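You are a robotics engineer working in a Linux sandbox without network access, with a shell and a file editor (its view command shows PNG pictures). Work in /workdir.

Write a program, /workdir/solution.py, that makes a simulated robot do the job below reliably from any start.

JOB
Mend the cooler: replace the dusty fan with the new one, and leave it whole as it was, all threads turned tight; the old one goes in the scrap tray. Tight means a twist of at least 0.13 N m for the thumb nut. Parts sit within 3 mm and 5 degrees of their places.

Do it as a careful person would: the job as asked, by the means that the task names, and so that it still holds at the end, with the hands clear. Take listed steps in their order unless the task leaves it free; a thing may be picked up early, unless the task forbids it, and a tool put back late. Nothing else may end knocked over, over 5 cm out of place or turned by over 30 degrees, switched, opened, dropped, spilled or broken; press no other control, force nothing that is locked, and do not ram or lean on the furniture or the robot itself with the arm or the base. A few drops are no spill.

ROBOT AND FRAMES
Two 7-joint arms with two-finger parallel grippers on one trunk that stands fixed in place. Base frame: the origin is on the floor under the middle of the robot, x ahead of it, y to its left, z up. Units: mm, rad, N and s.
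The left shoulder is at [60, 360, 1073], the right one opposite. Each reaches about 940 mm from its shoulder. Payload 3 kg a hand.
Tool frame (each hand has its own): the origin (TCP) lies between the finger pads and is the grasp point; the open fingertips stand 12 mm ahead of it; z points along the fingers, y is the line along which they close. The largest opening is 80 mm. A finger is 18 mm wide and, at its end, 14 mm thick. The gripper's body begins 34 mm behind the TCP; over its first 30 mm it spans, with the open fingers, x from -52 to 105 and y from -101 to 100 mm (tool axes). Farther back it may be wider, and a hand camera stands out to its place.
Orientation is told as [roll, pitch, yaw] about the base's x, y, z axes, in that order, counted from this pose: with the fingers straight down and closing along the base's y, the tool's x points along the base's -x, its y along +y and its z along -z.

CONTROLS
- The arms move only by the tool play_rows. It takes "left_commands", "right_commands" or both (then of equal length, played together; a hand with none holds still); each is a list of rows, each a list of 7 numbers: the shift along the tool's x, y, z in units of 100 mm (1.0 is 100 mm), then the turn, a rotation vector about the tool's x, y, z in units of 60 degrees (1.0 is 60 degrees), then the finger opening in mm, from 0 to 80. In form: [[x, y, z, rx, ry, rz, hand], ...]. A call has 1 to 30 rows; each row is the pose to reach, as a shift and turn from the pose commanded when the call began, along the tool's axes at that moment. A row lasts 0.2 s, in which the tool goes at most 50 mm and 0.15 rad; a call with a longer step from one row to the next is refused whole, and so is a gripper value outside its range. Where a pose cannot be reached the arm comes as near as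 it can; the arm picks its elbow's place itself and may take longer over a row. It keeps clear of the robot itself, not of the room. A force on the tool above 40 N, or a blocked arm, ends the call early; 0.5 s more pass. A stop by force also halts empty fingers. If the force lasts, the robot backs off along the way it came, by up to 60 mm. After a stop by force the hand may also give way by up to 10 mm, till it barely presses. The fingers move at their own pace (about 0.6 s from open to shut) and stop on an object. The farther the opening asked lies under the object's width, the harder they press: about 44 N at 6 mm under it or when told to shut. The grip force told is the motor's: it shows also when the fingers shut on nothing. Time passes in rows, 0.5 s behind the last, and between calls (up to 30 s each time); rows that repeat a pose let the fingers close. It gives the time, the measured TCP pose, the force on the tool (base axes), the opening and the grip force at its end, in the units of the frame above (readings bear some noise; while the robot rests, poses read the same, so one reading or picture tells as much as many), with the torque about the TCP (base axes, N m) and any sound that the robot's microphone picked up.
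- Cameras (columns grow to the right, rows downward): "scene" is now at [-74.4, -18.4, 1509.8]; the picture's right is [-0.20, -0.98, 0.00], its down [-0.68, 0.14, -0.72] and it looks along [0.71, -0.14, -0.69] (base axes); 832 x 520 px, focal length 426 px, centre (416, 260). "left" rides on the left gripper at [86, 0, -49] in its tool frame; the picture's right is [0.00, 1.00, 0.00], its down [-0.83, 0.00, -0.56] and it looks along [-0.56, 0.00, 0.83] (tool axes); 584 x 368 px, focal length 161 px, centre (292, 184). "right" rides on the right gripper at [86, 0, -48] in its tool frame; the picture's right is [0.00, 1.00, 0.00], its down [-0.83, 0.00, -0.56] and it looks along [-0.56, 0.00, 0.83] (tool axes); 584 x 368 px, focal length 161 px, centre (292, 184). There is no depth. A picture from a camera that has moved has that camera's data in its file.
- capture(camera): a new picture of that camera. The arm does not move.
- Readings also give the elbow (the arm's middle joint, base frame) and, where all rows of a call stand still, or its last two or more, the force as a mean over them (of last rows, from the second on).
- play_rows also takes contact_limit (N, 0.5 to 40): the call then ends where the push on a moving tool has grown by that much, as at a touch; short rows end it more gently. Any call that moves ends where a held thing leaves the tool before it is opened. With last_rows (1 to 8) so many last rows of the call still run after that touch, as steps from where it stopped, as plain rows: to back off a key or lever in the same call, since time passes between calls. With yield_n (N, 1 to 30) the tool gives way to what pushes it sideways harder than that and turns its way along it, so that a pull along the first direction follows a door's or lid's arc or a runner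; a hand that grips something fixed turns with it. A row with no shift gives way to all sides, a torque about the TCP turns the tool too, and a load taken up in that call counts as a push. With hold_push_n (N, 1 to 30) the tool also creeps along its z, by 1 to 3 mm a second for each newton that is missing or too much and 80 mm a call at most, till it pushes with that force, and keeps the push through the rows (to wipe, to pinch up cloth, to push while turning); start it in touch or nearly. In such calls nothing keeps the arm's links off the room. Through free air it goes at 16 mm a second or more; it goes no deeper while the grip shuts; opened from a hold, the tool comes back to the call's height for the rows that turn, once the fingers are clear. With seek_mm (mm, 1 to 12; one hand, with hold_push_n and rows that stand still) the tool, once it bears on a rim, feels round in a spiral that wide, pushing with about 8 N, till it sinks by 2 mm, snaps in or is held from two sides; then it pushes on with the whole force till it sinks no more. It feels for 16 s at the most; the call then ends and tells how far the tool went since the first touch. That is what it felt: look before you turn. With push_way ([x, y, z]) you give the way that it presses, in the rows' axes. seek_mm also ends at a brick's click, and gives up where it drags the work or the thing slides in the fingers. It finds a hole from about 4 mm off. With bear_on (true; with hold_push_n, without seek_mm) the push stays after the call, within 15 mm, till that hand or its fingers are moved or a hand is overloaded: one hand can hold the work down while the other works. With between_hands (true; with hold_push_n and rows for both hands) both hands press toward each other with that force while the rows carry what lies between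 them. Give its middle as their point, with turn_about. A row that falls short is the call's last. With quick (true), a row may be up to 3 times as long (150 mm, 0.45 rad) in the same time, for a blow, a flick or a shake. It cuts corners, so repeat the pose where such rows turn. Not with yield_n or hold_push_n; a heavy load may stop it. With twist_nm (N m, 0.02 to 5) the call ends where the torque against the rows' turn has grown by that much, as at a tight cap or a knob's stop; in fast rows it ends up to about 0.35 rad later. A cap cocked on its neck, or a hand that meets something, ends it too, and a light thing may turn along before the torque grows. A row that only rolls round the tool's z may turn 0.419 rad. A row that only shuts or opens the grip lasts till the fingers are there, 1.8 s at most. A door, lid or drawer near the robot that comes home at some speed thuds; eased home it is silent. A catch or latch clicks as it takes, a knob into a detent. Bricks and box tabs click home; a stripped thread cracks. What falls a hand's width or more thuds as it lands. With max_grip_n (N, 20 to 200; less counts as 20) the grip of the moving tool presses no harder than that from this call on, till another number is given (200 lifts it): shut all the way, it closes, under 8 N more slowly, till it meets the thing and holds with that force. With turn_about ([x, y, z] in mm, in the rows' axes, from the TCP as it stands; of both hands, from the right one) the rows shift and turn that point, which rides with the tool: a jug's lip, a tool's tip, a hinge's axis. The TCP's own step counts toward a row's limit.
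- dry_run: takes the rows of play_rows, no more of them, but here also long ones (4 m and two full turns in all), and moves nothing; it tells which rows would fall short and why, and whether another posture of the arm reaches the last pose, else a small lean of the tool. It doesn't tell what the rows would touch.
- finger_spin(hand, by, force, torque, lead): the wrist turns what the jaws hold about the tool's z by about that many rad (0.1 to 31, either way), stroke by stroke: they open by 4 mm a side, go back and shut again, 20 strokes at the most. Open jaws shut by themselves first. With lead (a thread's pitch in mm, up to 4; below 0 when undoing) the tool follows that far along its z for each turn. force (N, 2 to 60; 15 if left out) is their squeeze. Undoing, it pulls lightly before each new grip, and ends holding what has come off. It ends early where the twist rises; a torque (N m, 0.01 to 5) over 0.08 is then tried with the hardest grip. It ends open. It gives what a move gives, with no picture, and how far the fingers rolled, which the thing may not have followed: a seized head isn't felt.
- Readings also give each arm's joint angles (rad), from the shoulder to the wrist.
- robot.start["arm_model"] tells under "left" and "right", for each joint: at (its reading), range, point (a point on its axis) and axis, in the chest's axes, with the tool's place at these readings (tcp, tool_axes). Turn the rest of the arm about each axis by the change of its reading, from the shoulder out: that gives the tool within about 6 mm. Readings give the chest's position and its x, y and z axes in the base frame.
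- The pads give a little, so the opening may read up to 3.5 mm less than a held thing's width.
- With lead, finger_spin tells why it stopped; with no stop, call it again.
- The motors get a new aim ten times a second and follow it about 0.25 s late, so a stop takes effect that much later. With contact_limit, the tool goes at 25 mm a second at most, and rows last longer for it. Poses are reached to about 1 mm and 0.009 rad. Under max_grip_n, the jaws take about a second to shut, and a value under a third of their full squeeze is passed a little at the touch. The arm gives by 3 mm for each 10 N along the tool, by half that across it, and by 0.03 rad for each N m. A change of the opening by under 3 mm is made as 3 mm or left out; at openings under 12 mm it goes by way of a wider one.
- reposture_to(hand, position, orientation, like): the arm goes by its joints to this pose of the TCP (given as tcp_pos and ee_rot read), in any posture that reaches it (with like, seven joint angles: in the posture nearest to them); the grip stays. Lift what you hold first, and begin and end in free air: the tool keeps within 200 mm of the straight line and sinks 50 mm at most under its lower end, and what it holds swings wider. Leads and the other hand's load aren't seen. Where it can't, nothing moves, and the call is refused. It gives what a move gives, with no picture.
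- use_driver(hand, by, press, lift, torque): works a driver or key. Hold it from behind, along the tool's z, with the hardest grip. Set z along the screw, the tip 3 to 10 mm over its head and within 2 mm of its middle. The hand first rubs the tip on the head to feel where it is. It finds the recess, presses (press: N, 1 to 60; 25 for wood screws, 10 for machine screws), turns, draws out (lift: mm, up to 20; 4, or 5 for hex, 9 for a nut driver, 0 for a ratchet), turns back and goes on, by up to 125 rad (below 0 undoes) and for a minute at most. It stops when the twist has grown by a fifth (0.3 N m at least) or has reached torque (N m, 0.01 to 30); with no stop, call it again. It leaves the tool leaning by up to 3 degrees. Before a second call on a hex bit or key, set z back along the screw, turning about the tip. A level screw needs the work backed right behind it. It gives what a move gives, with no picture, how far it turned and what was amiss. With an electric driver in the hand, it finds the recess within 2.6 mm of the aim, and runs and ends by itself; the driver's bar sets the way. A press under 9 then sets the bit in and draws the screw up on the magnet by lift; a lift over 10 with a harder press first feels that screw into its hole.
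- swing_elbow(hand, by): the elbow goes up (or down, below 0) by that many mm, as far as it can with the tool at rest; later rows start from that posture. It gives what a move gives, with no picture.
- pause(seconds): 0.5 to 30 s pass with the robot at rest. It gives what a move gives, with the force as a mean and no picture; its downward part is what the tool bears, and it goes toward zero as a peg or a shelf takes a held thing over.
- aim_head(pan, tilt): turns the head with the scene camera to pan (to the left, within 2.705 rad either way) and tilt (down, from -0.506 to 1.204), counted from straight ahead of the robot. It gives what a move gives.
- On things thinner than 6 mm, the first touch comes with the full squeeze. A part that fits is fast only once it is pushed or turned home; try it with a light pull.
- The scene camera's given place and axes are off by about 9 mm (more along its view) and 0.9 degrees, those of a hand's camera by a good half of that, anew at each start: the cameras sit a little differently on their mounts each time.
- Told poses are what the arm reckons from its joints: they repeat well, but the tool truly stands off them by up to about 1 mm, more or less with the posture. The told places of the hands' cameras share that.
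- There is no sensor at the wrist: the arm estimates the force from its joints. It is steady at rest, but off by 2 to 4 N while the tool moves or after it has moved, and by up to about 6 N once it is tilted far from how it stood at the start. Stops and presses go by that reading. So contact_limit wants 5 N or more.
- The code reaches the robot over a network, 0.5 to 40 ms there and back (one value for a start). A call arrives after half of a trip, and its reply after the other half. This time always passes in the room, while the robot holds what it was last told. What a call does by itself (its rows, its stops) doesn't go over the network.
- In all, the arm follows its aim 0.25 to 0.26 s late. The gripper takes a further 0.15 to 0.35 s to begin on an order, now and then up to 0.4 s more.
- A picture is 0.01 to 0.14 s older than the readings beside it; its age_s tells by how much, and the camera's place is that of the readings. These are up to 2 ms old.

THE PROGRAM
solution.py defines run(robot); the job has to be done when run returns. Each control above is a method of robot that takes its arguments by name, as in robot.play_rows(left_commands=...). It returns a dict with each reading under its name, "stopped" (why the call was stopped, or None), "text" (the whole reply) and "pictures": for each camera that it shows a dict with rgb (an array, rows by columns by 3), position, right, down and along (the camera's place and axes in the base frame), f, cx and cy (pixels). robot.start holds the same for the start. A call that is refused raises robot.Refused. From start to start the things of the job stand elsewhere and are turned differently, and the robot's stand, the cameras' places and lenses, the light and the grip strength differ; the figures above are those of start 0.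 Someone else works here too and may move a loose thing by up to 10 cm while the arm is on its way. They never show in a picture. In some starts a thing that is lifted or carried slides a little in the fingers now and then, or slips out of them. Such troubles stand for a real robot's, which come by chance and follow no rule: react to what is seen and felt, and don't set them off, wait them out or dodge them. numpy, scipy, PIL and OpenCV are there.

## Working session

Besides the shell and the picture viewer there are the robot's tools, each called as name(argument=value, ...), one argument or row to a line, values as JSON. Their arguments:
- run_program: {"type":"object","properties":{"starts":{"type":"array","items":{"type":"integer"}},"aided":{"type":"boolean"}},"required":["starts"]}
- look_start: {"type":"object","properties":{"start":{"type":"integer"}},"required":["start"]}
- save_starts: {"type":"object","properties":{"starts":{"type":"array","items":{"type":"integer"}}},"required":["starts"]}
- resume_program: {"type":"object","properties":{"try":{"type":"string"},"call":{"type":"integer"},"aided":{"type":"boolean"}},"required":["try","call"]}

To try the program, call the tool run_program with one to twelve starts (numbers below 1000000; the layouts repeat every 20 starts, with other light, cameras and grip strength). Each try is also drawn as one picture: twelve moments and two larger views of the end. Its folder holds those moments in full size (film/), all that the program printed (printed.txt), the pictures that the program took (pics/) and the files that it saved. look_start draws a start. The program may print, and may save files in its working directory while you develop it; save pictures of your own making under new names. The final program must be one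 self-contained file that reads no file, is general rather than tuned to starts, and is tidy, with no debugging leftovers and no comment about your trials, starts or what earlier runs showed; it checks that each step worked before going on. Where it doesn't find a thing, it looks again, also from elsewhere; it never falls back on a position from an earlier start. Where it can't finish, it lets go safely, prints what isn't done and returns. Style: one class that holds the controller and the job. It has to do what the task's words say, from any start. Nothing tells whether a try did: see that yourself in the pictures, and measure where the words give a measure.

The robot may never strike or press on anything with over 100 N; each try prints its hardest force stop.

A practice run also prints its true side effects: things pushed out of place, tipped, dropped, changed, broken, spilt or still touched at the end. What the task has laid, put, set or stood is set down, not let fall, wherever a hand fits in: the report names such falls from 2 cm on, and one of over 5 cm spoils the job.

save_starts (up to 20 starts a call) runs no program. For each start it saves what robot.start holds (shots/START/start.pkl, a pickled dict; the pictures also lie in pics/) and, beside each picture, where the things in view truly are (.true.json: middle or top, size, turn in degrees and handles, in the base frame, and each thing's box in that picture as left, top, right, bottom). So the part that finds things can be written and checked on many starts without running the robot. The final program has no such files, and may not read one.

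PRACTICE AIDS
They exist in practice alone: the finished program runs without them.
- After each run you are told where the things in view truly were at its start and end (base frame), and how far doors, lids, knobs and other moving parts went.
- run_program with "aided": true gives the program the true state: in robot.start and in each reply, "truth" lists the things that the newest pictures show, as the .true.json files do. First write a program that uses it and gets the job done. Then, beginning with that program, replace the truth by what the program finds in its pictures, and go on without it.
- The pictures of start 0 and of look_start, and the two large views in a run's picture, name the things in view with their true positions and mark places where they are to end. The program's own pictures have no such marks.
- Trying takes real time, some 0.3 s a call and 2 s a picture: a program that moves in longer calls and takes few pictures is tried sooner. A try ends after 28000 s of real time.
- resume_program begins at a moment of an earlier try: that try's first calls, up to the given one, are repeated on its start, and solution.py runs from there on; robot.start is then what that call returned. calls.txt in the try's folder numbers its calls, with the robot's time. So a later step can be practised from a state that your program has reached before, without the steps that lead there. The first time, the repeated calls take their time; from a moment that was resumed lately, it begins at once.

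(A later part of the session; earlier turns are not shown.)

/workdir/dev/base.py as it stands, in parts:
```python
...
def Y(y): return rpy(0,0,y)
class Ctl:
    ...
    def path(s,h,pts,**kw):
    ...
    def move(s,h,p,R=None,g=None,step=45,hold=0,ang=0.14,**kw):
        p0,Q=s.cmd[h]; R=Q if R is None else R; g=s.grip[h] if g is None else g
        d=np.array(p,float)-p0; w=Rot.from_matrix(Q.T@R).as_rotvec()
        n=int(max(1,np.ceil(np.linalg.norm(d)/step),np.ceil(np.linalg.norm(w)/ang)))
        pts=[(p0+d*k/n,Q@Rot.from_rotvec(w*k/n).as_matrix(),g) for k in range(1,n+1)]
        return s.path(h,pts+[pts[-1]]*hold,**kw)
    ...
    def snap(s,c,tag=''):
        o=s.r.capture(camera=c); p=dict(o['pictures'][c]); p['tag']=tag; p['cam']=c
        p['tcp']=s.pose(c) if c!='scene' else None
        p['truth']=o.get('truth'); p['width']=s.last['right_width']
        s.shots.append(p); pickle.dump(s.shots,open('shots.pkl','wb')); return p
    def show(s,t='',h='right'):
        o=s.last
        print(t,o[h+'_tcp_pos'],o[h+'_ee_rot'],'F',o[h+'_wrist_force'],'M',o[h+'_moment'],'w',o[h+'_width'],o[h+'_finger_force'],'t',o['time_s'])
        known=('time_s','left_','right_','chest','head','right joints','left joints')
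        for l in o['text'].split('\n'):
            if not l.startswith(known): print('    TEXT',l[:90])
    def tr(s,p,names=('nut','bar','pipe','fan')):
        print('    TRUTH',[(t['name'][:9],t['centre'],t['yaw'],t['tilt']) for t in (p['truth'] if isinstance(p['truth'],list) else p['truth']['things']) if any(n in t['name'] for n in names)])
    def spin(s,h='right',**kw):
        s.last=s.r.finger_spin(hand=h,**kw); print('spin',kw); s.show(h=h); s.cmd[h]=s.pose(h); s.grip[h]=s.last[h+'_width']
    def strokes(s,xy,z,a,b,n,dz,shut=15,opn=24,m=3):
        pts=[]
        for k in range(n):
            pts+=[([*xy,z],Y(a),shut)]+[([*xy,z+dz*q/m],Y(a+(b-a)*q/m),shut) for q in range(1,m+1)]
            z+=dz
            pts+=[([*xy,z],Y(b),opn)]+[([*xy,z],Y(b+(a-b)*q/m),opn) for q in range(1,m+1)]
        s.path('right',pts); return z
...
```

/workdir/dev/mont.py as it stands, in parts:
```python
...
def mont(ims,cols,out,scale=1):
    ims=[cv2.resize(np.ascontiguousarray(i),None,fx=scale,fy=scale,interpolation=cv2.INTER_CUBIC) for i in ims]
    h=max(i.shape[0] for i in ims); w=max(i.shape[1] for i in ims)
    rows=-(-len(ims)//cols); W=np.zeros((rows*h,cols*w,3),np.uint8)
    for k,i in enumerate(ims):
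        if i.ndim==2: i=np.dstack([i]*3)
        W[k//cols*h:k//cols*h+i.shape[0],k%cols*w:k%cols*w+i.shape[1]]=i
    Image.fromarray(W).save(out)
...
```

```bash
cd /workdir; cat dev/ba.py; cat dev/ba0.py; sed -n '/^def run/,$p' solution.py; tail -5 runs/010_start1/calls.txt
```

```text
import sys; sys.path.insert(0,'dev')
from mont import *
from scipy.optimize import least_squares
from scipy.spatial.transform import Rotation as Rot
def fix(p,m):
    q=dict(p); A=np.array([p['right'],p['down'],p['along']]).T
    q['position']=p['position']+A@m[:3]; B=A@Rot.from_rotvec(m[3:6]).as_matrix()
    q['right'],q['down'],q['along']=B.T
    if len(m)>6: q['f']=p['f']*(1+m[6])
    return q
def proj(p,P,k=0):
    P=P-p['position']; d=P@p['along']; a=np.stack([P@p['right']/d,P@p['down']/d],-1)
    a=a*(1+k*(a**2).sum(-1,keepdims=True))
    return a*p['f']+[p['cx'],p['cy']]
def hp(im):
    g=np.log(im.astype('f4').mean(2)+8); return cv2.GaussianBlur(g,(0,0),1.2)-cv2.GaussianBlur(g,(0,0),6)
if __name__=='__main__':
    A=pickle.load(open('runs/002_start1/shots.pkl','rb')); B=pickle.load(open('runs/008_start1/shots.pkl','rb'))
    V=[A[8]]+A[9:18]+[A[7]]+[s for s in B if s['tag'] in('bar','pipe')]
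    b=(450,570,-205,-20); res=.3; m=np.load('dev/m0.npy')
    for it in range(3):
        O=[hp(ortho(fix(v,m[:6]),754,*b,res)) for v in V]
        pts=cv2.goodFeaturesToTrack(O[0],300,.03,12)[:,0].astype(int)
        obs=[];h=14;s=(8,5,4)[it]
        for j,(u,v) in enumerate(pts):
            if min(u,v)<h+s or u>=O[0].shape[1]-h-s or v>=O[0].shape[0]-h-s: continue
            T=O[0][v-h:v+h+1,u-h:u+h+1]
            for i,o in enumerate(O):
                R=cv2.matchTemplate(o[v-h-s:v+h+s+1,u-h-s:u+h+s+1],T,cv2.TM_CCOEFF_NORMED); _,mx,_,(a,c)=cv2.minMaxLoc(R)
                if mx<.7 or min(a,c)==0 or max(a,c)==2*s: continue
                da=.5*(R[c,a-1]-R[c,a+1])/(R[c,a-1]-2*mx+R[c,a+1]); dc=.5*(R[c-1,a]-R[c+1,a])/(R[c-1,a]-2*mx+R[c+1,a])
                P=np.array([b[1]-(v+c+dc-s)*res,b[3]-(u+a+da-s)*res,754])
                obs.append((i,j,*proj(fix(V[i],m[:6]),P)))
        obs=np.array(obs); I=obs[:,0].astype(int); J=obs[:,1].astype(int)
        def hit(m,k=0,z=754):
            X=np.zeros((len(obs),2))
            for i,v in enumerate(V):
                q=fix(v,m); a=(obs[I==i,2:]-[292,184])/q['f']; a=a*(1-k*(a**2).sum(1,keepdims=True)); r=a[:,:1]*q['right']+a[:,1:]*q['down']+q['along']
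                X[I==i]=(q['position']+r*((z-q['position'][2])/r[:,2:]))[:,:2]
            M=np.array([np.median(X[J==j],0) if (J==j).any() else [0,0] for j in range(J.max()+1)]) if False else np.stack([np.bincount(J,X[:,c])/np.maximum(1,np.bincount(J)) for c in(0,1)],1)
            return X-M[J]
        for rep in range(3):
            m=least_squares(lambda m:hit(m).ravel(),m,loss='soft_l1',f_scale=.3,x_scale=[1,1,1,.01,.01,.01]).x
            e=np.linalg.norm(hit(m),axis=1); keep=e<max(.8,np.percentile(e,85)); obs,I,J=obs[keep],I[keep],J[keep]
        print(len(obs),m.round(4),np.median(e))
    e=hit(m)
    for i in range(len(V)): print(i,(I==i).sum(),e[I==i].mean(0).round(2),e[I==i].std(0).round(2))
    r=least_squares(lambda x:hit(x[:7],x[7],754+x[8]).ravel(),np.r_[m,0,0,0],loss='soft_l1',f_scale=.3,x_scale=[1,1,1,.01,.01,.01,.01,.01,1]); print(r.x.round(4),np.median(np.abs(r.fun)),np.median(np.abs(e)))
    np.save('dev/m1.npy',m)
import sys; sys.path.insert(0,'dev')
from ba import *
A=pickle.load(open('runs/002_start1/shots.pkl','rb'))
V=A[7:18]; obs=[]; res=.25
for i,v in enumerate(V):
    for y in(-48,-108):
        b=(520,560,y-20,y+20); o=ortho(v,787,*b,res).astype('f4')
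        L=np.log(o+8); ye=(L[...,0]+L[...,1])/2-L[...,2]; g=L.mean(2)
        yy,xx=np.mgrid[-40:41,-40:41]*res; r=np.hypot(xx,yy)
        K=((r>3)&(r<8)).astype('f4'); K/=K.sum(); D=(r<1.8).astype('f4'); D/=D.sum()
        sc=(cv2.filter2D(g,-1,K)-cv2.filter2D(g,-1,D))*np.clip(cv2.filter2D(ye,-1,K)-.9,0,.3)
        _,mx,_,(a,c)=cv2.minMaxLoc(sc); P=np.array([b[1]-c*res,b[3]-a*res,787])
        print(i,y,round(mx,2),(P[:2]-[540,y]).round(1))
        if mx>.15: obs.append((i,y,proj(v,P)))
f=lambda m:np.concatenate([proj(fix(V[i],m),np.array([540,y,787]))-u for i,y,u in obs])
r=least_squares(f,np.zeros(6),loss='soft_l1',f_scale=.5,x_scale=[1,1,1,.01,.01,.01]); print(r.x.round(4),r.fun.round(1)); np.save('dev/m0.npy',r.x)
def run(robot):
    c=Ctl(robot)
    def trials(G,yaw,ztop,zend,name,offs):
        for dx,dy,da in offs:
            P=np.array([G[0]+dx,G[1]+dy])
            c.move(H,[*P,ztop],Y(yaw+da))
            c.move(H,[*P,zend-2],step=1.5,contact_limit=7); o=c.last
            print(name,(dx,dy,da),'dev',(np.array(o['right_tcp_pos'])-[*G,zend]).round(1),'F',o['right_wrist_force'],bool(o['stopped']))
            c.tr(c.snap(H,name),[name]) if (dx,dy,da)==(0,0,0) or abs(o['right_tcp_pos'][2]-zend)>2 else 0
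            if (dx,dy,da)!=(0,0,0): c.move(H,[*P,ztop],step=5)
    u=np.array([.5,-.866]); hub=np.array([462.6,61.2]); G=hub+u*9
    c.fine(H,[*G,772],Y(-1.047)); c.move(H,[*G,755],step=3); c.move(H,[*G,755],g=0); c.show('grip'); c.tr(c.snap(H,'newgrip'),['new'])
    c.move(H,[*G,810],step=10); c.move(H,[511,-172,810],Y(0),step=25); c.tr(c.snap(H,'newup'),['new'])
    trials([511,-172],0,783,769,'new',[(.8,0,0),(-.8,0,0),(0,1.5,0),(1.5,0,0),(-1.5,0,0),(0,-2.2,0),(0,0,.03),(0,0,0)])
    c.move(H,c.cmd[H][0],g=66); c.tr(c.snap(H,'new'),['new']); c.move(H,[511,-172,815])
    G=[400,-190]; c.move(H,[*G,815],Y(Q),g=20); c.fine(H,[*G,775]); c.move(H,[*G,761],step=3); c.move(H,[*G,761],g=0); c.show('grip'); c.tr(c.snap(H,'pipegrip'),['pipe'])
    c.move(H,[*G,812],step=10); c.move(H,[566.8,-104,812],step=25); c.tr(c.snap(H,'pipeup'),['pipe'])
    trials([566.8,-104],Q,790,775,'pipe',[(.8,0,0),(-.8,0,0),(0,1.5,0),(1.5,0,0),(-1.5,0,0),(0,-2.2,0),(0,0,.02),(0,0,-.02),(0,0,0)])
    c.move(H,c.cmd[H][0],g=13.5); c.tr(c.snap(H,'pipe'),['pipe']); c.move(H,[566.8,-104,815])
    G=[350,-60]; c.move(H,[*G,815],Y(Q),g=20); c.fine(H,[*G,770]); c.move(H,[*G,757.5],step=3); c.move(H,[*G,757.5],g=0); c.show('grip'); c.tr(c.snap(H,'bargrip'),['bar'])
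    c.move(H,[*G,812],step=10); c.move(H,[540,-78,812],step=25); c.tr(c.snap(H,'barup'),['bar'])
    trials([540,-78],Q,804,787.5,'bar',[(.8,0,0),(0,.8,0),(0,1.5,0),(1.5,0,0),(0,-2.2,0),(0,0,.03),(0,0,0)])
    c.move(H,c.cmd[H][0],g=20); c.tr(c.snap(H,'bar'),['bar']); c.move(H,[540,-78,815])
    G=[399.3,-20]; c.move(H,[*G,815],Y(Q),g=30); c.fine(H,[*G,770]); c.move(H,[*G,754],step=3); c.move(H,[*G,754],g=0); c.show('grip'); c.tr(c.snap(H,'nutgrip'),['nut'])
    c.move(H,[*G,812],step=10); c.move(H,[540,-48,812],step=25); c.tr(c.snap(H,'nutup'),['nut'])
    trials([540,-48],Q,802,792.3,'nut',[(.8,0,0),(0,.8,0),(0,1.5,0),(1.5,0,0),(0,-2.2,0),(0,0,0)])
321 497.6 s capture
322 498.5 s play_rows
323 499.2 s play_rows
324 501.4 s play_rows
325 501.4 s capture
```

View /workdir/start0/pics/000_scene.png

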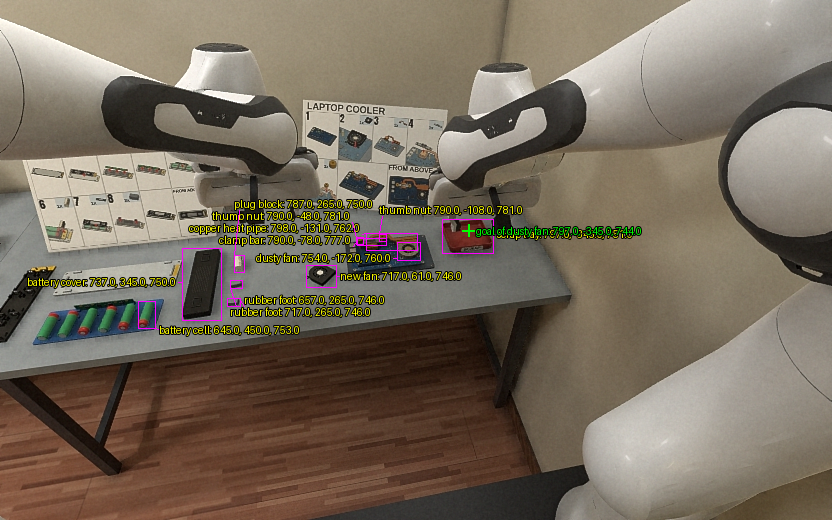

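```bash
cd /workdir; ls runs/010_start1 runs/010_start1/film; python -c "
import sys; sys.path.insert(0,'dev')
from mont import *
A=pickle.load(open('runs/002_start1/shots.pkl','rb'))
mont([a['rgb'] for a in A[7:21]],3,'v/a.png')
for i,a in enumerate(A[7:21]): print(i+7,a['tcp'][0],a['position'].round(0),a['along'].round(2), a['f'])
"
```

```text
runs/010_start1:
calls.txt
film
film.png
pics
printed.txt
shots.pkl
solution.py

runs/010_start1/film:
00_252s.png
01_268s.png
02_286s.png
03_318s.png
04_337s.png
05_356s.png
06_375s.png
07_394s.png
08_415s.png
09_463s.png
10_488s.png
11_501s.png
7 [ 539.8 -120.   900.1] [ 454. -121.  949.] [ 0.56  0.   -0.83] 161.1
8 [ 559.7 -119.8  860.5] [ 499. -120.  939.] [ 0.2  -0.   -0.98] 161.1
9 [540.2 -79.  810.3] [454. -79. 860.] [ 0.56 -0.   -0.83] 161.1
10 [ 519.9 -171.7  805.3] [ 434. -172.  855.] [ 0.56  0.   -0.83] 161.1
11 [ 559.6 -171.9  805.2] [ 474. -172.  855.] [ 0.56 -0.   -0.83] 161.1
12 [580.1 -78.  804.8] [494. -78. 854.] [ 0.56  0.   -0.83] 161.1
13 [539.8 -77.3 810. ] [ 540. -163.  859.] [ 0.    0.56 -0.83] 161.1
14 [ 540.  -171.8  810. ] [ 540. -258.  859.] [ 0.    0.56 -0.83] 161.1
15 [ 540.3 -120.   809.8] [ 454. -120.  859.] [ 0.57  0.   -0.82] 161.1
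16 [ 539.4 -172.1  810.5] [539. -86. 860.] [-0.   -0.56 -0.83] 161.1
17 [540.  -79.  810.1] [540.   7. 859.] [-0.   -0.56 -0.83] 161.1
18 [463.3  59.9 800.2] [377.  60. 850.] [ 0.56 -0.   -0.83] 161.1
19 [490.   60.7 780.7] [404.  61. 830.] [ 0.56  0.   -0.83] 161.1
20 [463.1  59.6 775.2] [463. -26. 824.] [-0.    0.56 -0.83] 161.1
```

View /workdir/v/a.png

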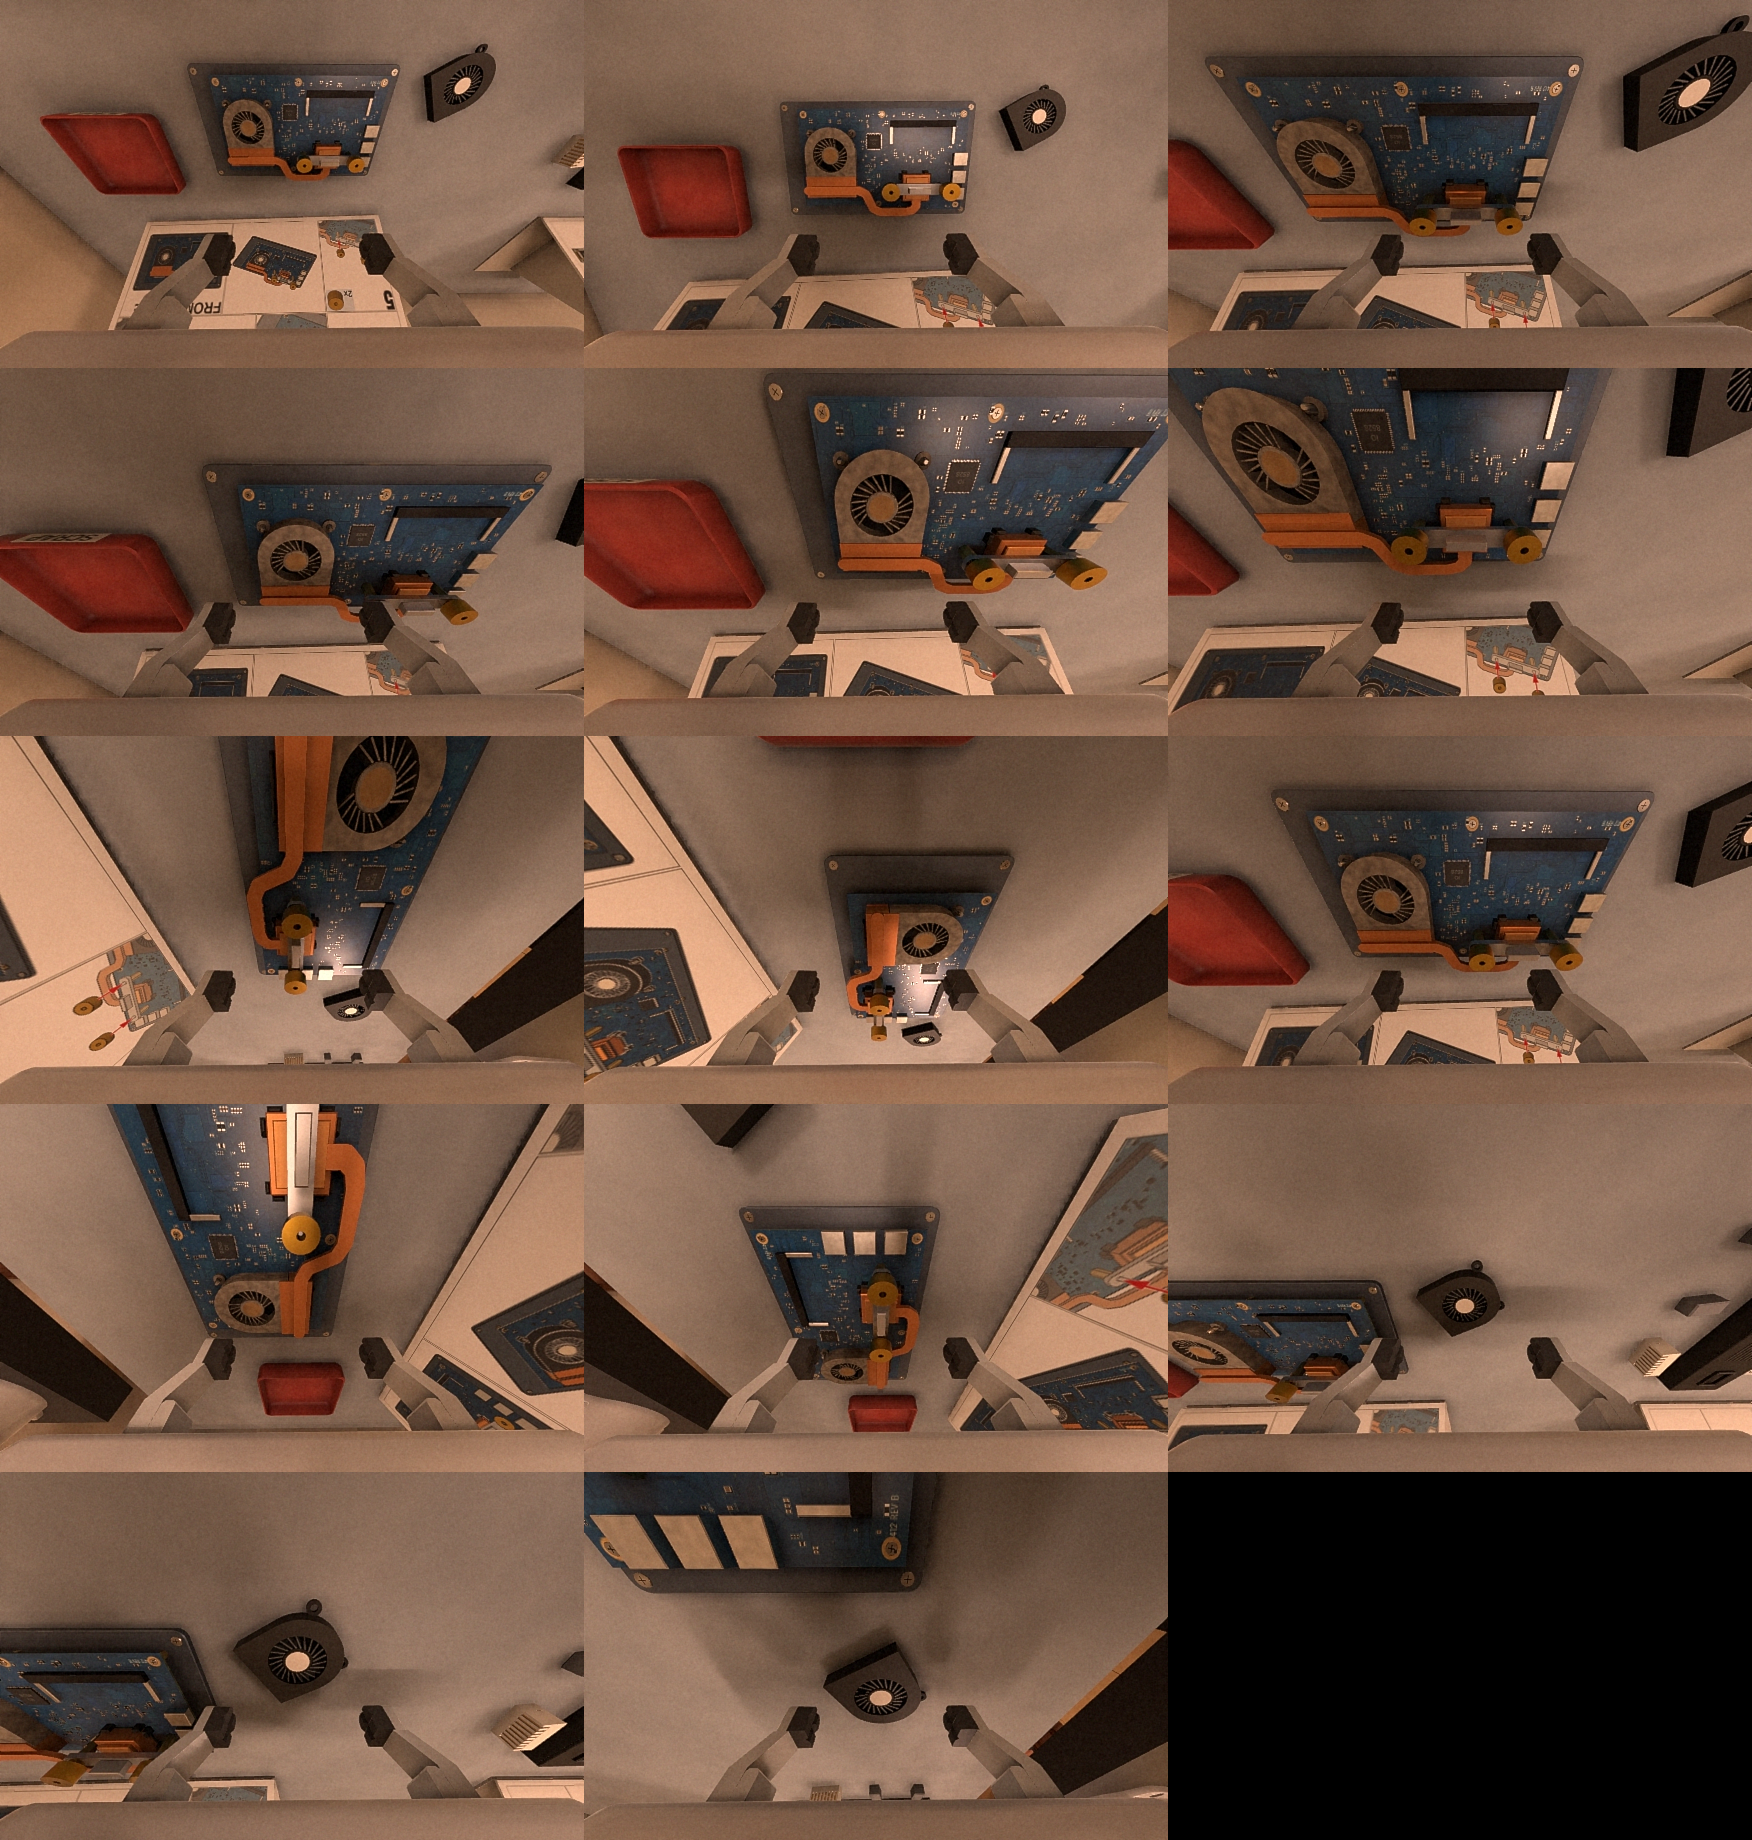

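```bash
cd /workdir; cat dev/base.py > solution.py; cat >> solution.py <<'E'
def run(robot):
    c=Ctl(robot)
    c.grip[H]=0
    c.show('start'); xy=[540,-48]; z=792.3
    c.move(H,[*xy,z],Y(Q-.6)); c.move(H,[*xy,z],g=24); c.move(H,[*xy,z],Y(Q+.6),ang=.41); c.tr(c.snap(H,'n'),['nut'])
    for k in range(9):
        z=c.strokes(xy,z,Q+.6,Q-.6,3,-.134,shut=14); c.show('k%d'%k); 
        if k%3==0:c.tr(c.snap(H,'n'),['nut'])
    for k in range(8):
        c.move(H,[*xy,z],g=14); c.show(' grip')
        c.move(H,[*xy,z-.134],Y(Q-.6),ang=.14,twist_nm=.18); c.show(' turn'); st=c.last['stopped']
        c.last=robot.pause(seconds=.5); c.show(' rest')
        z-=.134
        c.move(H,c.cmd[H][0],g=24); c.show(' open'); c.tr(c.snap(H,'n'),['nut'])
        if st: break
        c.move(H,[*xy,z],Y(Q+.6),ang=.41)
E
```

```text
(no output)
```

resume_program(
  try="010_start1",
  call=324,
  aided=true,
)

```text
start 1: the program ran to its end; ended at 614 s after 45 calls; force stops 0; side effects: none; picture: runs/011_start1/film.png
truly, at the start (base frame, mm): new fan middle [463.0, 60.0, 746.0], turned -150.0 degrees; copper heat pipe middle [548.0, -131.0, 762.0], turned -90.0 degrees; clamp bar middle [540.0, -78.0, 777.0], turned -90.0 degrees; thumb nut middle [540.0, -48.0, 781.0], turned -90.0 degrees; thumb nut middle [540.0, -108.0, 781.0], turned -90.0 degrees; dusty fan middle [504.0, -172.0, 760.0], turned -90.0 degrees; scrap tray top [547.0, -345.0, 744.0], turned -90.0 degrees; scrap tray middle [547.0, -345.0, 751.0], turned -90.0 degrees; leaflet middle [766.0, -172.0, 873.0], turned -88.0 degrees; rubber foot middle [407.0, 265.0, 746.0], turned -95.0 degrees; rubber foot middle [467.0, 265.0, 746.0], turned -81.0 degrees; plug block middle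 [537.0, 265.0, 750.0], turned -82.0 degrees; battery cover middle [487.0, 345.0, 750.0], turned 2.0 degrees
truly, at the end (base frame, mm): new fan middle [504.0, -172.0, 760.0], turned -90.0 degrees; copper heat pipe middle [548.0, -131.0, 762.0], turned -90.0 degrees; clamp bar middle [539.0, -78.0, 777.0], turned -90.0 degrees; thumb nut middle [540.0, -48.0, 781.0], turned -23.0 degrees; thumb nut middle [399.0, -61.0, 746.0], turned 23.0 degrees; dusty fan middle [547.0, -344.0, 750.0], turned -90.0 degrees; scrap tray top [547.0, -345.0, 744.0], turned -90.0 degrees; leaflet middle [766.0, -172.0, 873.0], turned -88.0 degrees; scrap tray middle [547.0, -345.0, 751.0], turned -90.0 degrees; plug block middle [537.0, 265.0, 750.0], turned -82.0 degrees; rubber foot middle [467.0, 265.0, 746.0], turned -81.0 degrees; battery cover middle [487.0, 345.0, 750.0], turned 2.0 degrees; battery cell middle [395.0, 450.0, 753.0], turned -180.0 degrees; rubber foot middle [407.0, 265.0, 746.0], turned -95.0 degrees; protection board middle [442.0, 550.0, 753.0], turned -90.0 degrees; cell holder middle [403.0, 550.0, 745.0], turned -90.0 degrees
[0.1, 0.1, 1.7] M [-0.08, 0.2, -0.1] w 24.2 0.1 t 593.2
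    TEXT stops so far: 1, the hardest at 44 N
    TRUTH [('thumb nut', [540.0, -48.0, 781.0], 140.0, 0), ('thumb nut', [399.0, -61.0, 746.0], 23.0, 0)]
 grip [540.3, -48.2, 788.7] [-0.004, 0.0, 2.171] F [3.7, 2.6, 2.2] M [-0.16, -0.04, -0.09] w 16.9 21.4 t 595.7
    TEXT stops so far: 1, the hardest at 44 N
 turn [540.5, -48.1, 788.8] [-0.002, 0.0, 0.967] F [2.5, 3.3, 1.3] M [-0.17, 0.06, -0.13] w 16.9 21.2 t 598.6
    TEXT stops so far: 1, the hardest at 44 N
 rest [540.4, -48.1, 788.8] [-0.002, -0.001, 0.969] F [2.3, 2.4, 1.4] M [-0.13, 0.03, -0.13] w 16.9 21.4 t 599.6
    TEXT stops so far: 1, the hardest at 44 N
 open [539.3, -49.0, 788.7] [0.007, 0.002, 0.969] F [-0.4, 0.2, 1.3] M [-0.11, 0.07, -0.12] w 23.9 0.1 t 600.5
    TEXT stops so far: 1, the hardest at 44 N
    TRUTH [('thumb nut', [540.0, -48.0, 781.0], 71.0, 0), ('thumb nut', [399.0, -61.0, 746.0], 23.0, 0)]
 grip [540.4, -48.2, 788.3] [0.003, 0.002, 2.164] F [4.6, 3.2, 2.2] M [-0.16, 0.15, -0.01] w 16.9 24.3 t 602.8
    TEXT stops so far: 1, the hardest at 44 N
 turn [540.3, -48.3, 788.3] [-0.002, -0.002, 0.967] F [1.0, 1.8, 1.8] M [-0.19, -0.01, -0.01] w 16.9 24.8 t 605.1
    TEXT stops so far: 1, the hardest at 44 N
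 rest [540.3, -48.3, 788.3] [0.0, -0.002, 0.967] F [0.7, 1.5, 1.8] M [-0.15, -0.04, 0.0] w 16.9 24.0 t 606.1
    TEXT stops so far: 1, the hardest at 44 N
 open [539.3, -49.2, 788.2] [0.007, 0.002, 0.965] F [-1.0, -0.2, 1.3] M [-0.13, 0.0, -0.02] w 23.9 0.1 t 607.5
    TEXT stops so far: 1, the hardest at 44 N
    TRUTH [('thumb nut', [540.0, -48.0, 781.0], 7.0, 0), ('thumb nut', [399.0, -61.0, 746.0], 23.0, 0)]
 grip [540.5, -48.4, 788.4] [0.004, 0.0, 2.171] F [3.1, 3.8, 1.1] M [-0.16, 0.12, -0.08] w 17.2 24.8 t 609.8
    TEXT stops so far: 1, the hardest at 44 N
 turn [540.4, -48.9, 788.5] [0.0, 0.002, 1.428] F [0.4, 0.1, 2.9] M [-0.05, 0.19, -0.04] w 16.9 24.6 t 611.7
    TEXT stops so far: 1, the hardest at 44 N
    TEXT stopped in row 7 (right hand): the torque grew by the amount asked; the commanded pose is 
 rest [540.4, -48.9, 788.5] [0.0, 0.002, 1.428] F [0.5, -0.2, 2.9] M [0.0, 0.27, -0.06] w 16.9 24.1 t 612.7
    TEXT stops so far: 1, the hardest at 44 N
 open [540.4, -48.9, 788.4] [0.0, 0.002, 1.428] F [0.3, -0.2, 2.7] M [-0.02, 0.26, -0.09] w 23.9 0.0 t 613.6
    TEXT stops so far: 1, the hardest at 44 N
    TRUTH [('thumb nut', [540.0, -48.0, 781.0], -23.0, 0), ('thumb nut', [399.0, -61.0, 746.0], 23.0, 0)]
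```

```bash
cd /workdir; grep -v "stops so far" runs/011_start1/printed.txt | cut -c1-190
```

```text
start [540.3, -47.6, 793.0] [-0.002, -0.002, 1.578] F [0.4, 1.6, 1.6] M [-0.19, 0.14, 0.08] w 16.8 44.2 t 501.4
    TEXT stopped in row 8 (right hand): the force on the tool changed by as much as was asked; the 
    TRUTH [('thumb nut', [540.0, -48.0, 785.0], -42.0, 0), ('thumb nut', [399.0, -61.0, 746.0], 23.0, 0)]
k0 [539.1, -48.4, 792.3] [0.002, -0.002, 2.178] F [-0.4, -0.1, 1.8] M [-0.05, 0.11, -0.12] w 24.2 0.1 t 513.8
    TRUTH [('thumb nut', [540.0, -48.0, 785.0], 114.0, 0), ('thumb nut', [399.0, -61.0, 746.0], 23.0, 0)]
k1 [539.0, -48.2, 791.5] [0.0, 0.0, 2.18] F [0.9, 0.5, 1.4] M [-0.13, 0.32, -0.02] w 24.2 0.0 t 522.5
k2 [539.5, -48.7, 790.5] [0.002, -0.002, 2.18] F [1.6, 0.6, 2.7] M [-0.13, 0.24, 0.02] w 24.1 0.0 t 530.8
k3 [539.3, -48.4, 790.9] [0.007, 0.002, 2.177] F [-1.0, 0.5, 1.8] M [-0.12, -0.02, -0.09] w 23.9 0.1 t 539.1
    TRUTH [('thumb nut', [540.0, -48.0, 783.0], -141.0, 0), ('thumb nut', [399.0, -61.0, 746.0], 23.0, 0)]
k4 [539.2, -48.9, 790.1] [0.002, -0.001, 2.178] F [-0.1, -0.1, 1.9] M [-0.03, 0.07, 0.02] w 23.9 0.1 t 547.3
k5 [539.3, -49.3, 790.0] [0.0, 0.002, 2.175] F [0.3, -0.1, 1.0] M [-0.02, 0.06, -0.03] w 24.1 0.0 t 555.1
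k6 [539.0, -48.8, 789.3] [0.0, 0.002, 2.175] F [0.2, 0.2, 1.0] M [-0.17, 0.15, -0.06] w 24.4 0.1 t 563.6
    TRUTH [('thumb nut', [540.0, -48.0, 782.0], -36.0, 0), ('thumb nut', [399.0, -61.0, 746.0], 23.0, 0)]
k7 [540.0, -48.7, 789.2] [0.004, 0.004, 2.171] F [0.1, 0.2, 1.2] M [-0.13, 0.22, -0.03] w 24.2 0.0 t 571.7
k8 [539.1, -48.4, 789.0] [0.003, -0.002, 2.173] F [0.4, 0.9, 2.1] M [-0.26, 0.08, -0.01] w 23.9 0.1 t 580.0
 grip [540.0, -47.7, 788.9] [0.0, -0.002, 2.173] F [4.0, 3.9, 1.8] M [-0.41, 0.08, -0.01] w 17.2 25.2 t 581.0
 turn [540.5, -47.6, 788.9] [0.0, -0.002, 0.969] F [3.9, 0.3, 2.1] M [0.0, 0.3, -0.03] w 17.2 25.3 t 583.7
 rest [540.5, -47.7, 788.9] [0.002, -0.004, 0.969] F [3.6, 0.3, 2.1] M [-0.02, 0.26, -0.02] w 17.2 24.8 t 584.7
 open [539.4, -48.5, 787.8] [-0.004, 0.005, 0.969] F [0.9, -1.0, 1.5] M [-0.04, 0.19, 0.0] w 24.2 0.0 t 585.8
    TRUTH [('thumb nut', [540.0, -48.0, 781.0], -151.0, 0), ('thumb nut', [399.0, -61.0, 746.0], 23.0, 0)]
 grip [540.3, -48.1, 788.1] [0.0, -0.006, 2.166] F [3.9, 2.3, 1.4] M [0.01, 0.09, -0.02] w 17.2 25.5 t 588.3
 turn [540.4, -48.0, 788.1] [0.0, -0.002, 0.972] F [3.5, 2.0, 2.5] M [-0.13, 0.25, -0.08] w 17.2 25.5 t 590.6
 rest [540.4, -48.1, 788.1] [0.001, -0.004, 0.972] F [3.0, 1.8, 2.4] M [-0.09, 0.24, -0.09] w 17.2 25.5 t 591.6
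 open [539.5, -48.8, 788.5] [-0.004, 0.005, 0.972] F [0.1, 0.1, 1.7] M [-0.08, 0.2, -0.1] w 24.2 0.1 t 593.2
    TRUTH [('thumb nut', [540.0, -48.0, 781.0], 140.0, 0), ('thumb nut', [399.0, -61.0, 746.0], 23.0, 0)]
 grip [540.3, -48.2, 788.7] [-0.004, 0.0, 2.171] F [3.7, 2.6, 2.2] M [-0.16, -0.04, -0.09] w 16.9 21.4 t 595.7
 turn [540.5, -48.1, 788.8] [-0.002, 0.0, 0.967] F [2.5, 3.3, 1.3] M [-0.17, 0.06, -0.13] w 16.9 21.2 t 598.6
 rest [540.4, -48.1, 788.8] [-0.002, -0.001, 0.969] F [2.3, 2.4, 1.4] M [-0.13, 0.03, -0.13] w 16.9 21.4 t 599.6
 open [539.3, -49.0, 788.7] [0.007, 0.002, 0.969] F [-0.4, 0.2, 1.3] M [-0.11, 0.07, -0.12] w 23.9 0.1 t 600.5
    TRUTH [('thumb nut', [540.0, -48.0, 781.0], 71.0, 0), ('thumb nut', [399.0, -61.0, 746.0], 23.0, 0)]
 grip [540.4, -48.2, 788.3] [0.003, 0.002, 2.164] F [4.6, 3.2, 2.2] M [-0.16, 0.15, -0.01] w 16.9 24.3 t 602.8
 turn [540.3, -48.3, 788.3] [-0.002, -0.002, 0.967] F [1.0, 1.8, 1.8] M [-0.19, -0.01, -0.01] w 16.9 24.8 t 605.1
 rest [540.3, -48.3, 788.3] [0.0, -0.002, 0.967] F [0.7, 1.5, 1.8] M [-0.15, -0.04, 0.0] w 16.9 24.0 t 606.1
 open [539.3, -49.2, 788.2] [0.007, 0.002, 0.965] F [-1.0, -0.2, 1.3] M [-0.13, 0.0, -0.02] w 23.9 0.1 t 607.5
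    TRUTH [('thumb nut', [540.0, -48.0, 781.0], 7.0, 0), ('thumb nut', [399.0, -61.0, 746.0], 23.0, 0)]
 grip [540.5, -48.4, 788.4] [0.004, 0.0, 2.171] F [3.1, 3.8, 1.1] M [-0.16, 0.12, -0.08] w 17.2 24.8 t 609.8
 turn [540.4, -48.9, 788.5] [0.0, 0.002, 1.428] F [0.4, 0.1, 2.9] M [-0.05, 0.19, -0.04] w 16.9 24.6 t 611.7
    TEXT stopped in row 7 (right hand): the torque grew by the amount asked; the commanded pose is 
 rest [540.4, -48.9, 788.5] [0.0, 0.002, 1.428] F [0.5, -0.2, 2.9] M [0.0, 0.27, -0.06] w 16.9 24.1 t 612.7
 open [540.4, -48.9, 788.4] [0.0, 0.002, 1.428] F [0.3, -0.2, 2.7] M [-0.02, 0.26, -0.09] w 23.9 0.0 t 613.6
    TRUTH [('thumb nut', [540.0, -48.0, 781.0], -23.0, 0), ('thumb nut', [399.0, -61.0, 746.0], 23.0, 0)]
```

```bash
cd /workdir; tail -3 runs/011_start1/calls.txt; sed -i "s/known=('time_s'/known=('stops so','time_s'/" dev/base.py; cat dev/base.py > solution.py; cat >> solution.py <<'E'
def run(robot):
    c=Ctl(robot)
    xy=[540,-48]; z=788.3
    def nut():
        p=c.snap(H,'n'); return [(t['centre'][2],t['yaw']) for t in (p['truth'] if isinstance(p['truth'],list) else p['truth']['things']) if 'nut' in t['name'] and t['centre'][0]>500]
    c.move(H,[*xy,z],Y(Q+.6),g=24,ang=.41); c.show('open'); c.move(H,[*xy,z],g=0); c.show('shut'); a=Q+.6
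    for k in range(22):
        a-=.03 if k<12 else .08
        c.move(H,[*xy,z],Y(a),hold=3); o=c.last
        print(k,round(a,3),o['right_ee_rot'][2],o['right_moment'],o['right_finger_force'],o['right_width'],nut(),[l for l in o['text'].split('\n') if 'sound' in l or 'heard' in l or 'crack' in l])
    c.show('end')
    c.move(H,[*xy,z],g=24); c.show('open')
E
```

```text
367 612.7 s pause
368 613.6 s play_rows
369 613.6 s capture
```

resume_program(
  try="011_start1",
  call=368,
  aided=true,
)

```text
start 1: the program ran to its end; ended at 647 s after 47 calls; force stops 0; side effects: none; picture: runs/012_start1/film.png
truly, at the start (base frame, mm): new fan middle [463.0, 60.0, 746.0], turned -150.0 degrees; copper heat pipe middle [548.0, -131.0, 762.0], turned -90.0 degrees; clamp bar middle [540.0, -78.0, 777.0], turned -90.0 degrees; thumb nut middle [540.0, -48.0, 781.0], turned -90.0 degrees; thumb nut middle [540.0, -108.0, 781.0], turned -90.0 degrees; dusty fan middle [504.0, -172.0, 760.0], turned -90.0 degrees; scrap tray top [547.0, -345.0, 744.0], turned -90.0 degrees; scrap tray middle [547.0, -345.0, 751.0], turned -90.0 degrees; leaflet middle [766.0, -172.0, 873.0], turned -88.0 degrees; rubber foot middle [407.0, 265.0, 746.0], turned -95.0 degrees; rubber foot middle [467.0, 265.0, 746.0], turned -81.0 degrees; plug block middle [537.0, 265.0, 750.0], turned -82.0 degrees; battery cover middle [487.0, 345.0, 750.0], turned 2.0 degrees
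truly, at the end (base frame, mm): new fan middle [504.0, -172.0, 760.0], turned -90.0 degrees; copper heat pipe middle [548.0, -131.0, 762.0], turned -90.0 degrees; clamp bar middle [539.0, -78.0, 777.0], turned -90.0 degrees; thumb nut middle [540.0, -48.0, 781.0], turned -55.0 degrees; thumb nut middle [399.0, -61.0, 746.0], turned 23.0 degrees; dusty fan middle [547.0, -344.0, 750.0], turned -90.0 degrees; scrap tray top [547.0, -345.0, 744.0], turned -90.0 degrees; leaflet middle [766.0, -172.0, 873.0], turned -88.0 degrees; scrap tray middle [547.0, -345.0, 751.0], turned -90.0 degrees; plug block middle [537.0, 265.0, 750.0], turned -82.0 degrees; rubber foot middle [467.0, 265.0, 746.0], turned -81.0 degrees; battery cover middle [487.0, 345.0, 750.0], turned 2.0 degrees; rubber foot middle [407.0, 265.0, 746.0], turned -95.0 degrees; battery cell middle [395.0, 450.0, 753.0], turned -180.0 degrees; protection board middle [442.0, 550.0, 753.0], turned -90.0 degrees; cell holder middle [403.0, 550.0, 745.0], turned -90.0 degrees
open [539.7, -47.2, 788.7] [-0.005, 0.0, 2.182] F [-0.6, 0.0, 2.0] M [-0.13, -0.14, -0.14] w 23.9 0.1 t 614.5
shut [539.9, -47.4, 788.5] [-0.005, 0.0, 2.171] F [0.6, 1.3, 2.1] M [-0.2, -0.05, -0.1] w 16.9 43.8 t 615.6
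0 2.141 2.147 [-0.07, -0.03, -0.08] 43.9 16.9 [(781.0, -24.0)] []
1 2.111 2.119 [0.07, -0.24, -0.07] 43.7 16.9 [(781.0, -26.0)] []
2 2.081 2.082 [-0.19, -0.03, -0.05] 44.1 16.9 [(781.0, -28.0)] []
3 2.051 2.058 [0.01, -0.23, -0.02] 43.9 16.9 [(781.0, -29.0)] []
4 2.021 2.023 [-0.17, 0.03, -0.05] 44.2 16.9 [(781.0, -29.0)] []
5 1.991 1.999 [-0.15, 0.01, -0.08] 44.1 16.9 [(781.0, -30.0)] []
6 1.961 1.964 [-0.12, 0.01, -0.05] 43.7 16.8 [(781.0, -30.0)] []
7 1.931 1.936 [0.01, -0.08, -0.03] 43.7 16.7 [(781.0, -30.0)] []
8 1.901 1.906 [-0.16, 0.11, -0.02] 44.1 16.8 [(781.0, -30.0)] []
9 1.871 1.876 [-0.05, 0.01, -0.02] 43.7 16.7 [(781.0, -31.0)] []
10 1.841 1.843 [-0.02, 0.07, -0.02] 43.9 16.7 [(781.0, -31.0)] []
11 1.811 1.817 [-0.14, 0.06, -0.03] 44.0 16.7 [(781.0, -32.0)] []
12 1.731 1.739 [-0.06, -0.1, -0.03] 43.8 16.7 [(781.0, -36.0)] []
13 1.651 1.66 [-0.12, 0.02, -0.08] 43.7 16.7 [(781.0, -39.0)] []
14 1.571 1.581 [-0.15, 0.14, 0.11] 43.7 16.7 [(781.0, -43.0)] []
15 1.491 1.501 [-0.3, -0.18, 0.13] 44.5 16.7 [(781.0, -46.0)] []
16 1.411 1.421 [-0.27, -0.19, 0.14] 44.0 16.7 [(781.0, -49.0)] []
17 1.331 1.339 [-0.11, -0.03, 0.15] 43.9 16.8 [(781.0, -53.0)] []
18 1.251 1.257 [-0.13, 0.22, 0.04] 44.4 16.9 [(781.0, -54.0)] []
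19 1.171 1.172 [0.0, 0.18, 0.11] 44.0 16.9 [(781.0, -54.0)] []
20 1.091 1.094 [-0.13, 0.36, -0.04] 44.0 16.9 [(781.0, -55.0)] []
21 1.011 1.014 [-0.23, 0.25, -0.04] 43.6 16.8 [(781.0, -55.0)] []
end [540.4, -48.0, 788.4] [-0.002, -0.007, 1.014] F [1.6, 0.1, 2.3] M [-0.23, 0.25, -0.04] w 16.8 43.6 t 645.1
open [539.9, -48.0, 787.9] [-0.002, -0.007, 1.014] F [-1.5, 0.8, 0.1] M [-0.23, 0.05, -0.15] w 23.8 0.1 t 646.6
```

```bash
cd /workdir; sed -i "s/l\[:90\]/l[:300]/" dev/base.py; cat dev/base.py > solution.py; cat >> solution.py <<'E'
def run(robot):
    c=Ctl(robot)
    xy=[540,-48]; z=788.3
    def nut():
        p=c.snap(H,'n'); return [(t['centre'][2],t['yaw']) for t in (p['truth'] if isinstance(p['truth'],list) else p['truth']['things']) if 'nut' in t['name'] and t['centre'][0]>500]
    for tq in(.1,.14,.2,.2,.3,.45,.7):
        c.move(H,[*xy,z],Y(Q+.6),g=24,ang=.41)
        c.spin(by=1.2,force=25,torque=tq,lead=.7); print(nut())
E
```

```text
(no output)
```

resume_program(
  try="011_start1",
  call=368,
  aided=true,
)

```text
start 1: the program ran to its end; ended at 702 s after 21 calls; force stops 0; side effects: none; picture: runs/013_start1/film.png
truly, at the start (base frame, mm): new fan middle [463.0, 60.0, 746.0], turned -150.0 degrees; copper heat pipe middle [548.0, -131.0, 762.0], turned -90.0 degrees; clamp bar middle [540.0, -78.0, 777.0], turned -90.0 degrees; thumb nut middle [540.0, -48.0, 781.0], turned -90.0 degrees; thumb nut middle [540.0, -108.0, 781.0], turned -90.0 degrees; dusty fan middle [504.0, -172.0, 760.0], turned -90.0 degrees; scrap tray top [547.0, -345.0, 744.0], turned -90.0 degrees; scrap tray middle [547.0, -345.0, 751.0], turned -90.0 degrees; leaflet middle [766.0, -172.0, 873.0], turned -88.0 degrees; rubber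 foot middle [407.0, 265.0, 746.0], turned -95.0 degrees; rubber foot middle [467.0, 265.0, 746.0], turned -81.0 degrees; plug block middle [537.0, 265.0, 750.0], turned -82.0 degrees; battery cover middle [487.0, 345.0, 750.0], turned 2.0 degrees
truly, at the end (base frame, mm): new fan middle [504.0, -172.0, 760.0], turned -90.0 degrees; copper heat pipe middle [548.0, -131.0, 762.0], turned -90.0 degrees; clamp bar middle [539.0, -78.0, 777.0], turned -90.0 degrees; thumb nut middle [540.0, -48.0, 781.0], turned -41.0 degrees; thumb nut middle [399.0, -61.0, 746.0], turned 23.0 degrees; dusty fan middle [547.0, -344.0, 750.0], turned -90.0 degrees; scrap tray top [547.0, -345.0, 744.0], turned -90.0 degrees; leaflet middle [766.0, -172.0, 873.0], turned -88.0 degrees; scrap tray middle [547.0, -345.0, 751.0], turned -90.0 degrees; plug block middle [537.0, 265.0, 750.0], turned -82.0 degrees; rubber foot middle [467.0, 265.0, 746.0], turned -81.0 degrees; battery cover middle [487.0, 345.0, 750.0], turned 2.0 degrees; rubber foot middle [407.0, 265.0, 746.0], turned -95.0 degrees; battery cell middle [395.0, 450.0, 753.0], turned -180.0 degrees; protection board middle [442.0, 550.0, 753.0], turned -90.0 degrees; cell holder middle [403.0, 550.0, 745.0], turned -90.0 degrees
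spin {'by': 1.2, 'force': 25, 'torque': 0.1, 'lead': 0.7}
 [539.9, -47.3, 788.5] [-0.004, -0.002, 2.065] F [0.0, 0.1, 2.2] M [-0.16, 0.17, -0.1] w 28.0 0.1 t 626.7
    TEXT fingers rolled: 0.035
    TEXT strokes: 2
    TEXT stopped: the twist at the wrist rose to the torque asked for
[(781.0, -17.0)]
spin {'by': 1.2, 'force': 25, 'torque': 0.14, 'lead': 0.7}
 [540.5, -48.0, 788.8] [0.002, -0.002, 1.939] F [-0.2, 0.8, 1.4] M [-0.24, 0.13, 0.03] w 28.0 0.0 t 640.6
    TEXT fingers rolled: 0.192
    TEXT strokes: 2
    TEXT stopped: the twist at the wrist rose to the torque asked for
[(781.0, -24.0)]
spin {'by': 1.2, 'force': 25, 'torque': 0.2, 'lead': 0.7}
 [540.5, -47.6, 788.8] [0.0, -0.004, 1.721] F [-0.1, -0.5, 1.7] M [-0.02, 0.15, 0.0] w 28.0 0.1 t 655.4
    TEXT fingers rolled: 0.297
    TEXT strokes: 2
    TEXT stopped: the twist at the wrist rose to the torque asked for
[(781.0, -32.0)]
spin {'by': 1.2, 'force': 25, 'torque': 0.2, 'lead': 0.7}
 [540.8, -47.5, 788.5] [-0.002, -0.002, 0.876] F [0.1, -0.2, 1.5] M [-0.05, 0.24, 0.0] w 28.3 0.0 t 673.6
    TEXT fingers rolled: 1.204
    TEXT strokes: 2
[(781.0, -38.0)]
spin {'by': 1.2, 'force': 25, 'torque': 0.3, 'lead': 0.7}
 [540.5, -48.0, 788.0] [-0.002, -0.002, 0.963] F [0.3, 0.1, 1.6] M [-0.33, 0.2, 0.0] w 27.2 0.1 t 683.5
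    TEXT fingers rolled: 1.204
    TEXT strokes: 2
[(781.0, -39.0)]
spin {'by': 1.2, 'force': 25, 'torque': 0.45, 'lead': 0.7}
 [540.6, -48.0, 788.5] [0.002, 0.002, 0.978] F [0.9, 0.2, 1.8] M [-0.12, 0.18, 0.04] w 27.2 0.1 t 692.9
    TEXT fingers rolled: 1.204
    TEXT strokes: 2
[(781.0, -40.0)]
spin {'by': 1.2, 'force': 25, 'torque': 0.7, 'lead': 0.7}
 [540.7, -48.1, 788.0] [0.001, 0.0, 0.968] F [-0.6, 0.4, 1.2] M [-0.09, 0.09, 0.0] w 27.2 0.0 t 701.5
    TEXT fingers rolled: 1.204
    TEXT strokes: 2
[(781.0, -41.0)]
```

```bash
cd /workdir; cat runs/013_start1/printed.txt | cut -c1-330
```

```text
spin {'by': 1.2, 'force': 25, 'torque': 0.1, 'lead': 0.7}
 [539.9, -47.3, 788.5] [-0.004, -0.002, 2.065] F [0.0, 0.1, 2.2] M [-0.16, 0.17, -0.1] w 28.0 0.1 t 626.7
    TEXT fingers rolled: 0.035
    TEXT strokes: 2
    TEXT stopped: the twist at the wrist rose to the torque asked for
[(781.0, -17.0)]
spin {'by': 1.2, 'force': 25, 'torque': 0.14, 'lead': 0.7}
 [540.5, -48.0, 788.8] [0.002, -0.002, 1.939] F [-0.2, 0.8, 1.4] M [-0.24, 0.13, 0.03] w 28.0 0.0 t 640.6
    TEXT fingers rolled: 0.192
    TEXT strokes: 2
    TEXT stopped: the twist at the wrist rose to the torque asked for
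[(781.0, -24.0)]
spin {'by': 1.2, 'force': 25, 'torque': 0.2, 'lead': 0.7}
 [540.5, -47.6, 788.8] [0.0, -0.004, 1.721] F [-0.1, -0.5, 1.7] M [-0.02, 0.15, 0.0] w 28.0 0.1 t 655.4
    TEXT fingers rolled: 0.297
    TEXT strokes: 2
    TEXT stopped: the twist at the wrist rose to the torque asked for
[(781.0, -32.0)]
spin {'by': 1.2, 'force': 25, 'torque': 0.2, 'lead': 0.7}
 [540.8, -47.5, 788.5] [-0.002, -0.002, 0.876] F [0.1, -0.2, 1.5] M [-0.05, 0.24, 0.0] w 28.3 0.0 t 673.6
    TEXT fingers rolled: 1.204
    TEXT strokes: 2
[(781.0, -38.0)]
spin {'by': 1.2, 'force': 25, 'torque': 0.3, 'lead': 0.7}
 [540.5, -48.0, 788.0] [-0.002, -0.002, 0.963] F [0.3, 0.1, 1.6] M [-0.33, 0.2, 0.0] w 27.2 0.1 t 683.5
    TEXT fingers rolled: 1.204
    TEXT strokes: 2
[(781.0, -39.0)]
spin {'by': 1.2, 'force': 25, 'torque': 0.45, 'lead': 0.7}
 [540.6, -48.0, 788.5] [0.002, 0.002, 0.978] F [0.9, 0.2, 1.8] M [-0.12, 0.18, 0.04] w 27.2 0.1 t 692.9
    TEXT fingers rolled: 1.204
    TEXT strokes: 2
[(781.0, -40.0)]
spin {'by': 1.2, 'force': 25, 'torque': 0.7, 'lead': 0.7}
 [540.7, -48.1, 788.0] [0.001, 0.0, 0.968] F [-0.6, 0.4, 1.2] M [-0.09, 0.09, 0.0] w 27.2 0.0 t 701.5
    TEXT fingers rolled: 1.204
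    TEXT strokes: 2
[(781.0, -41.0)]
```

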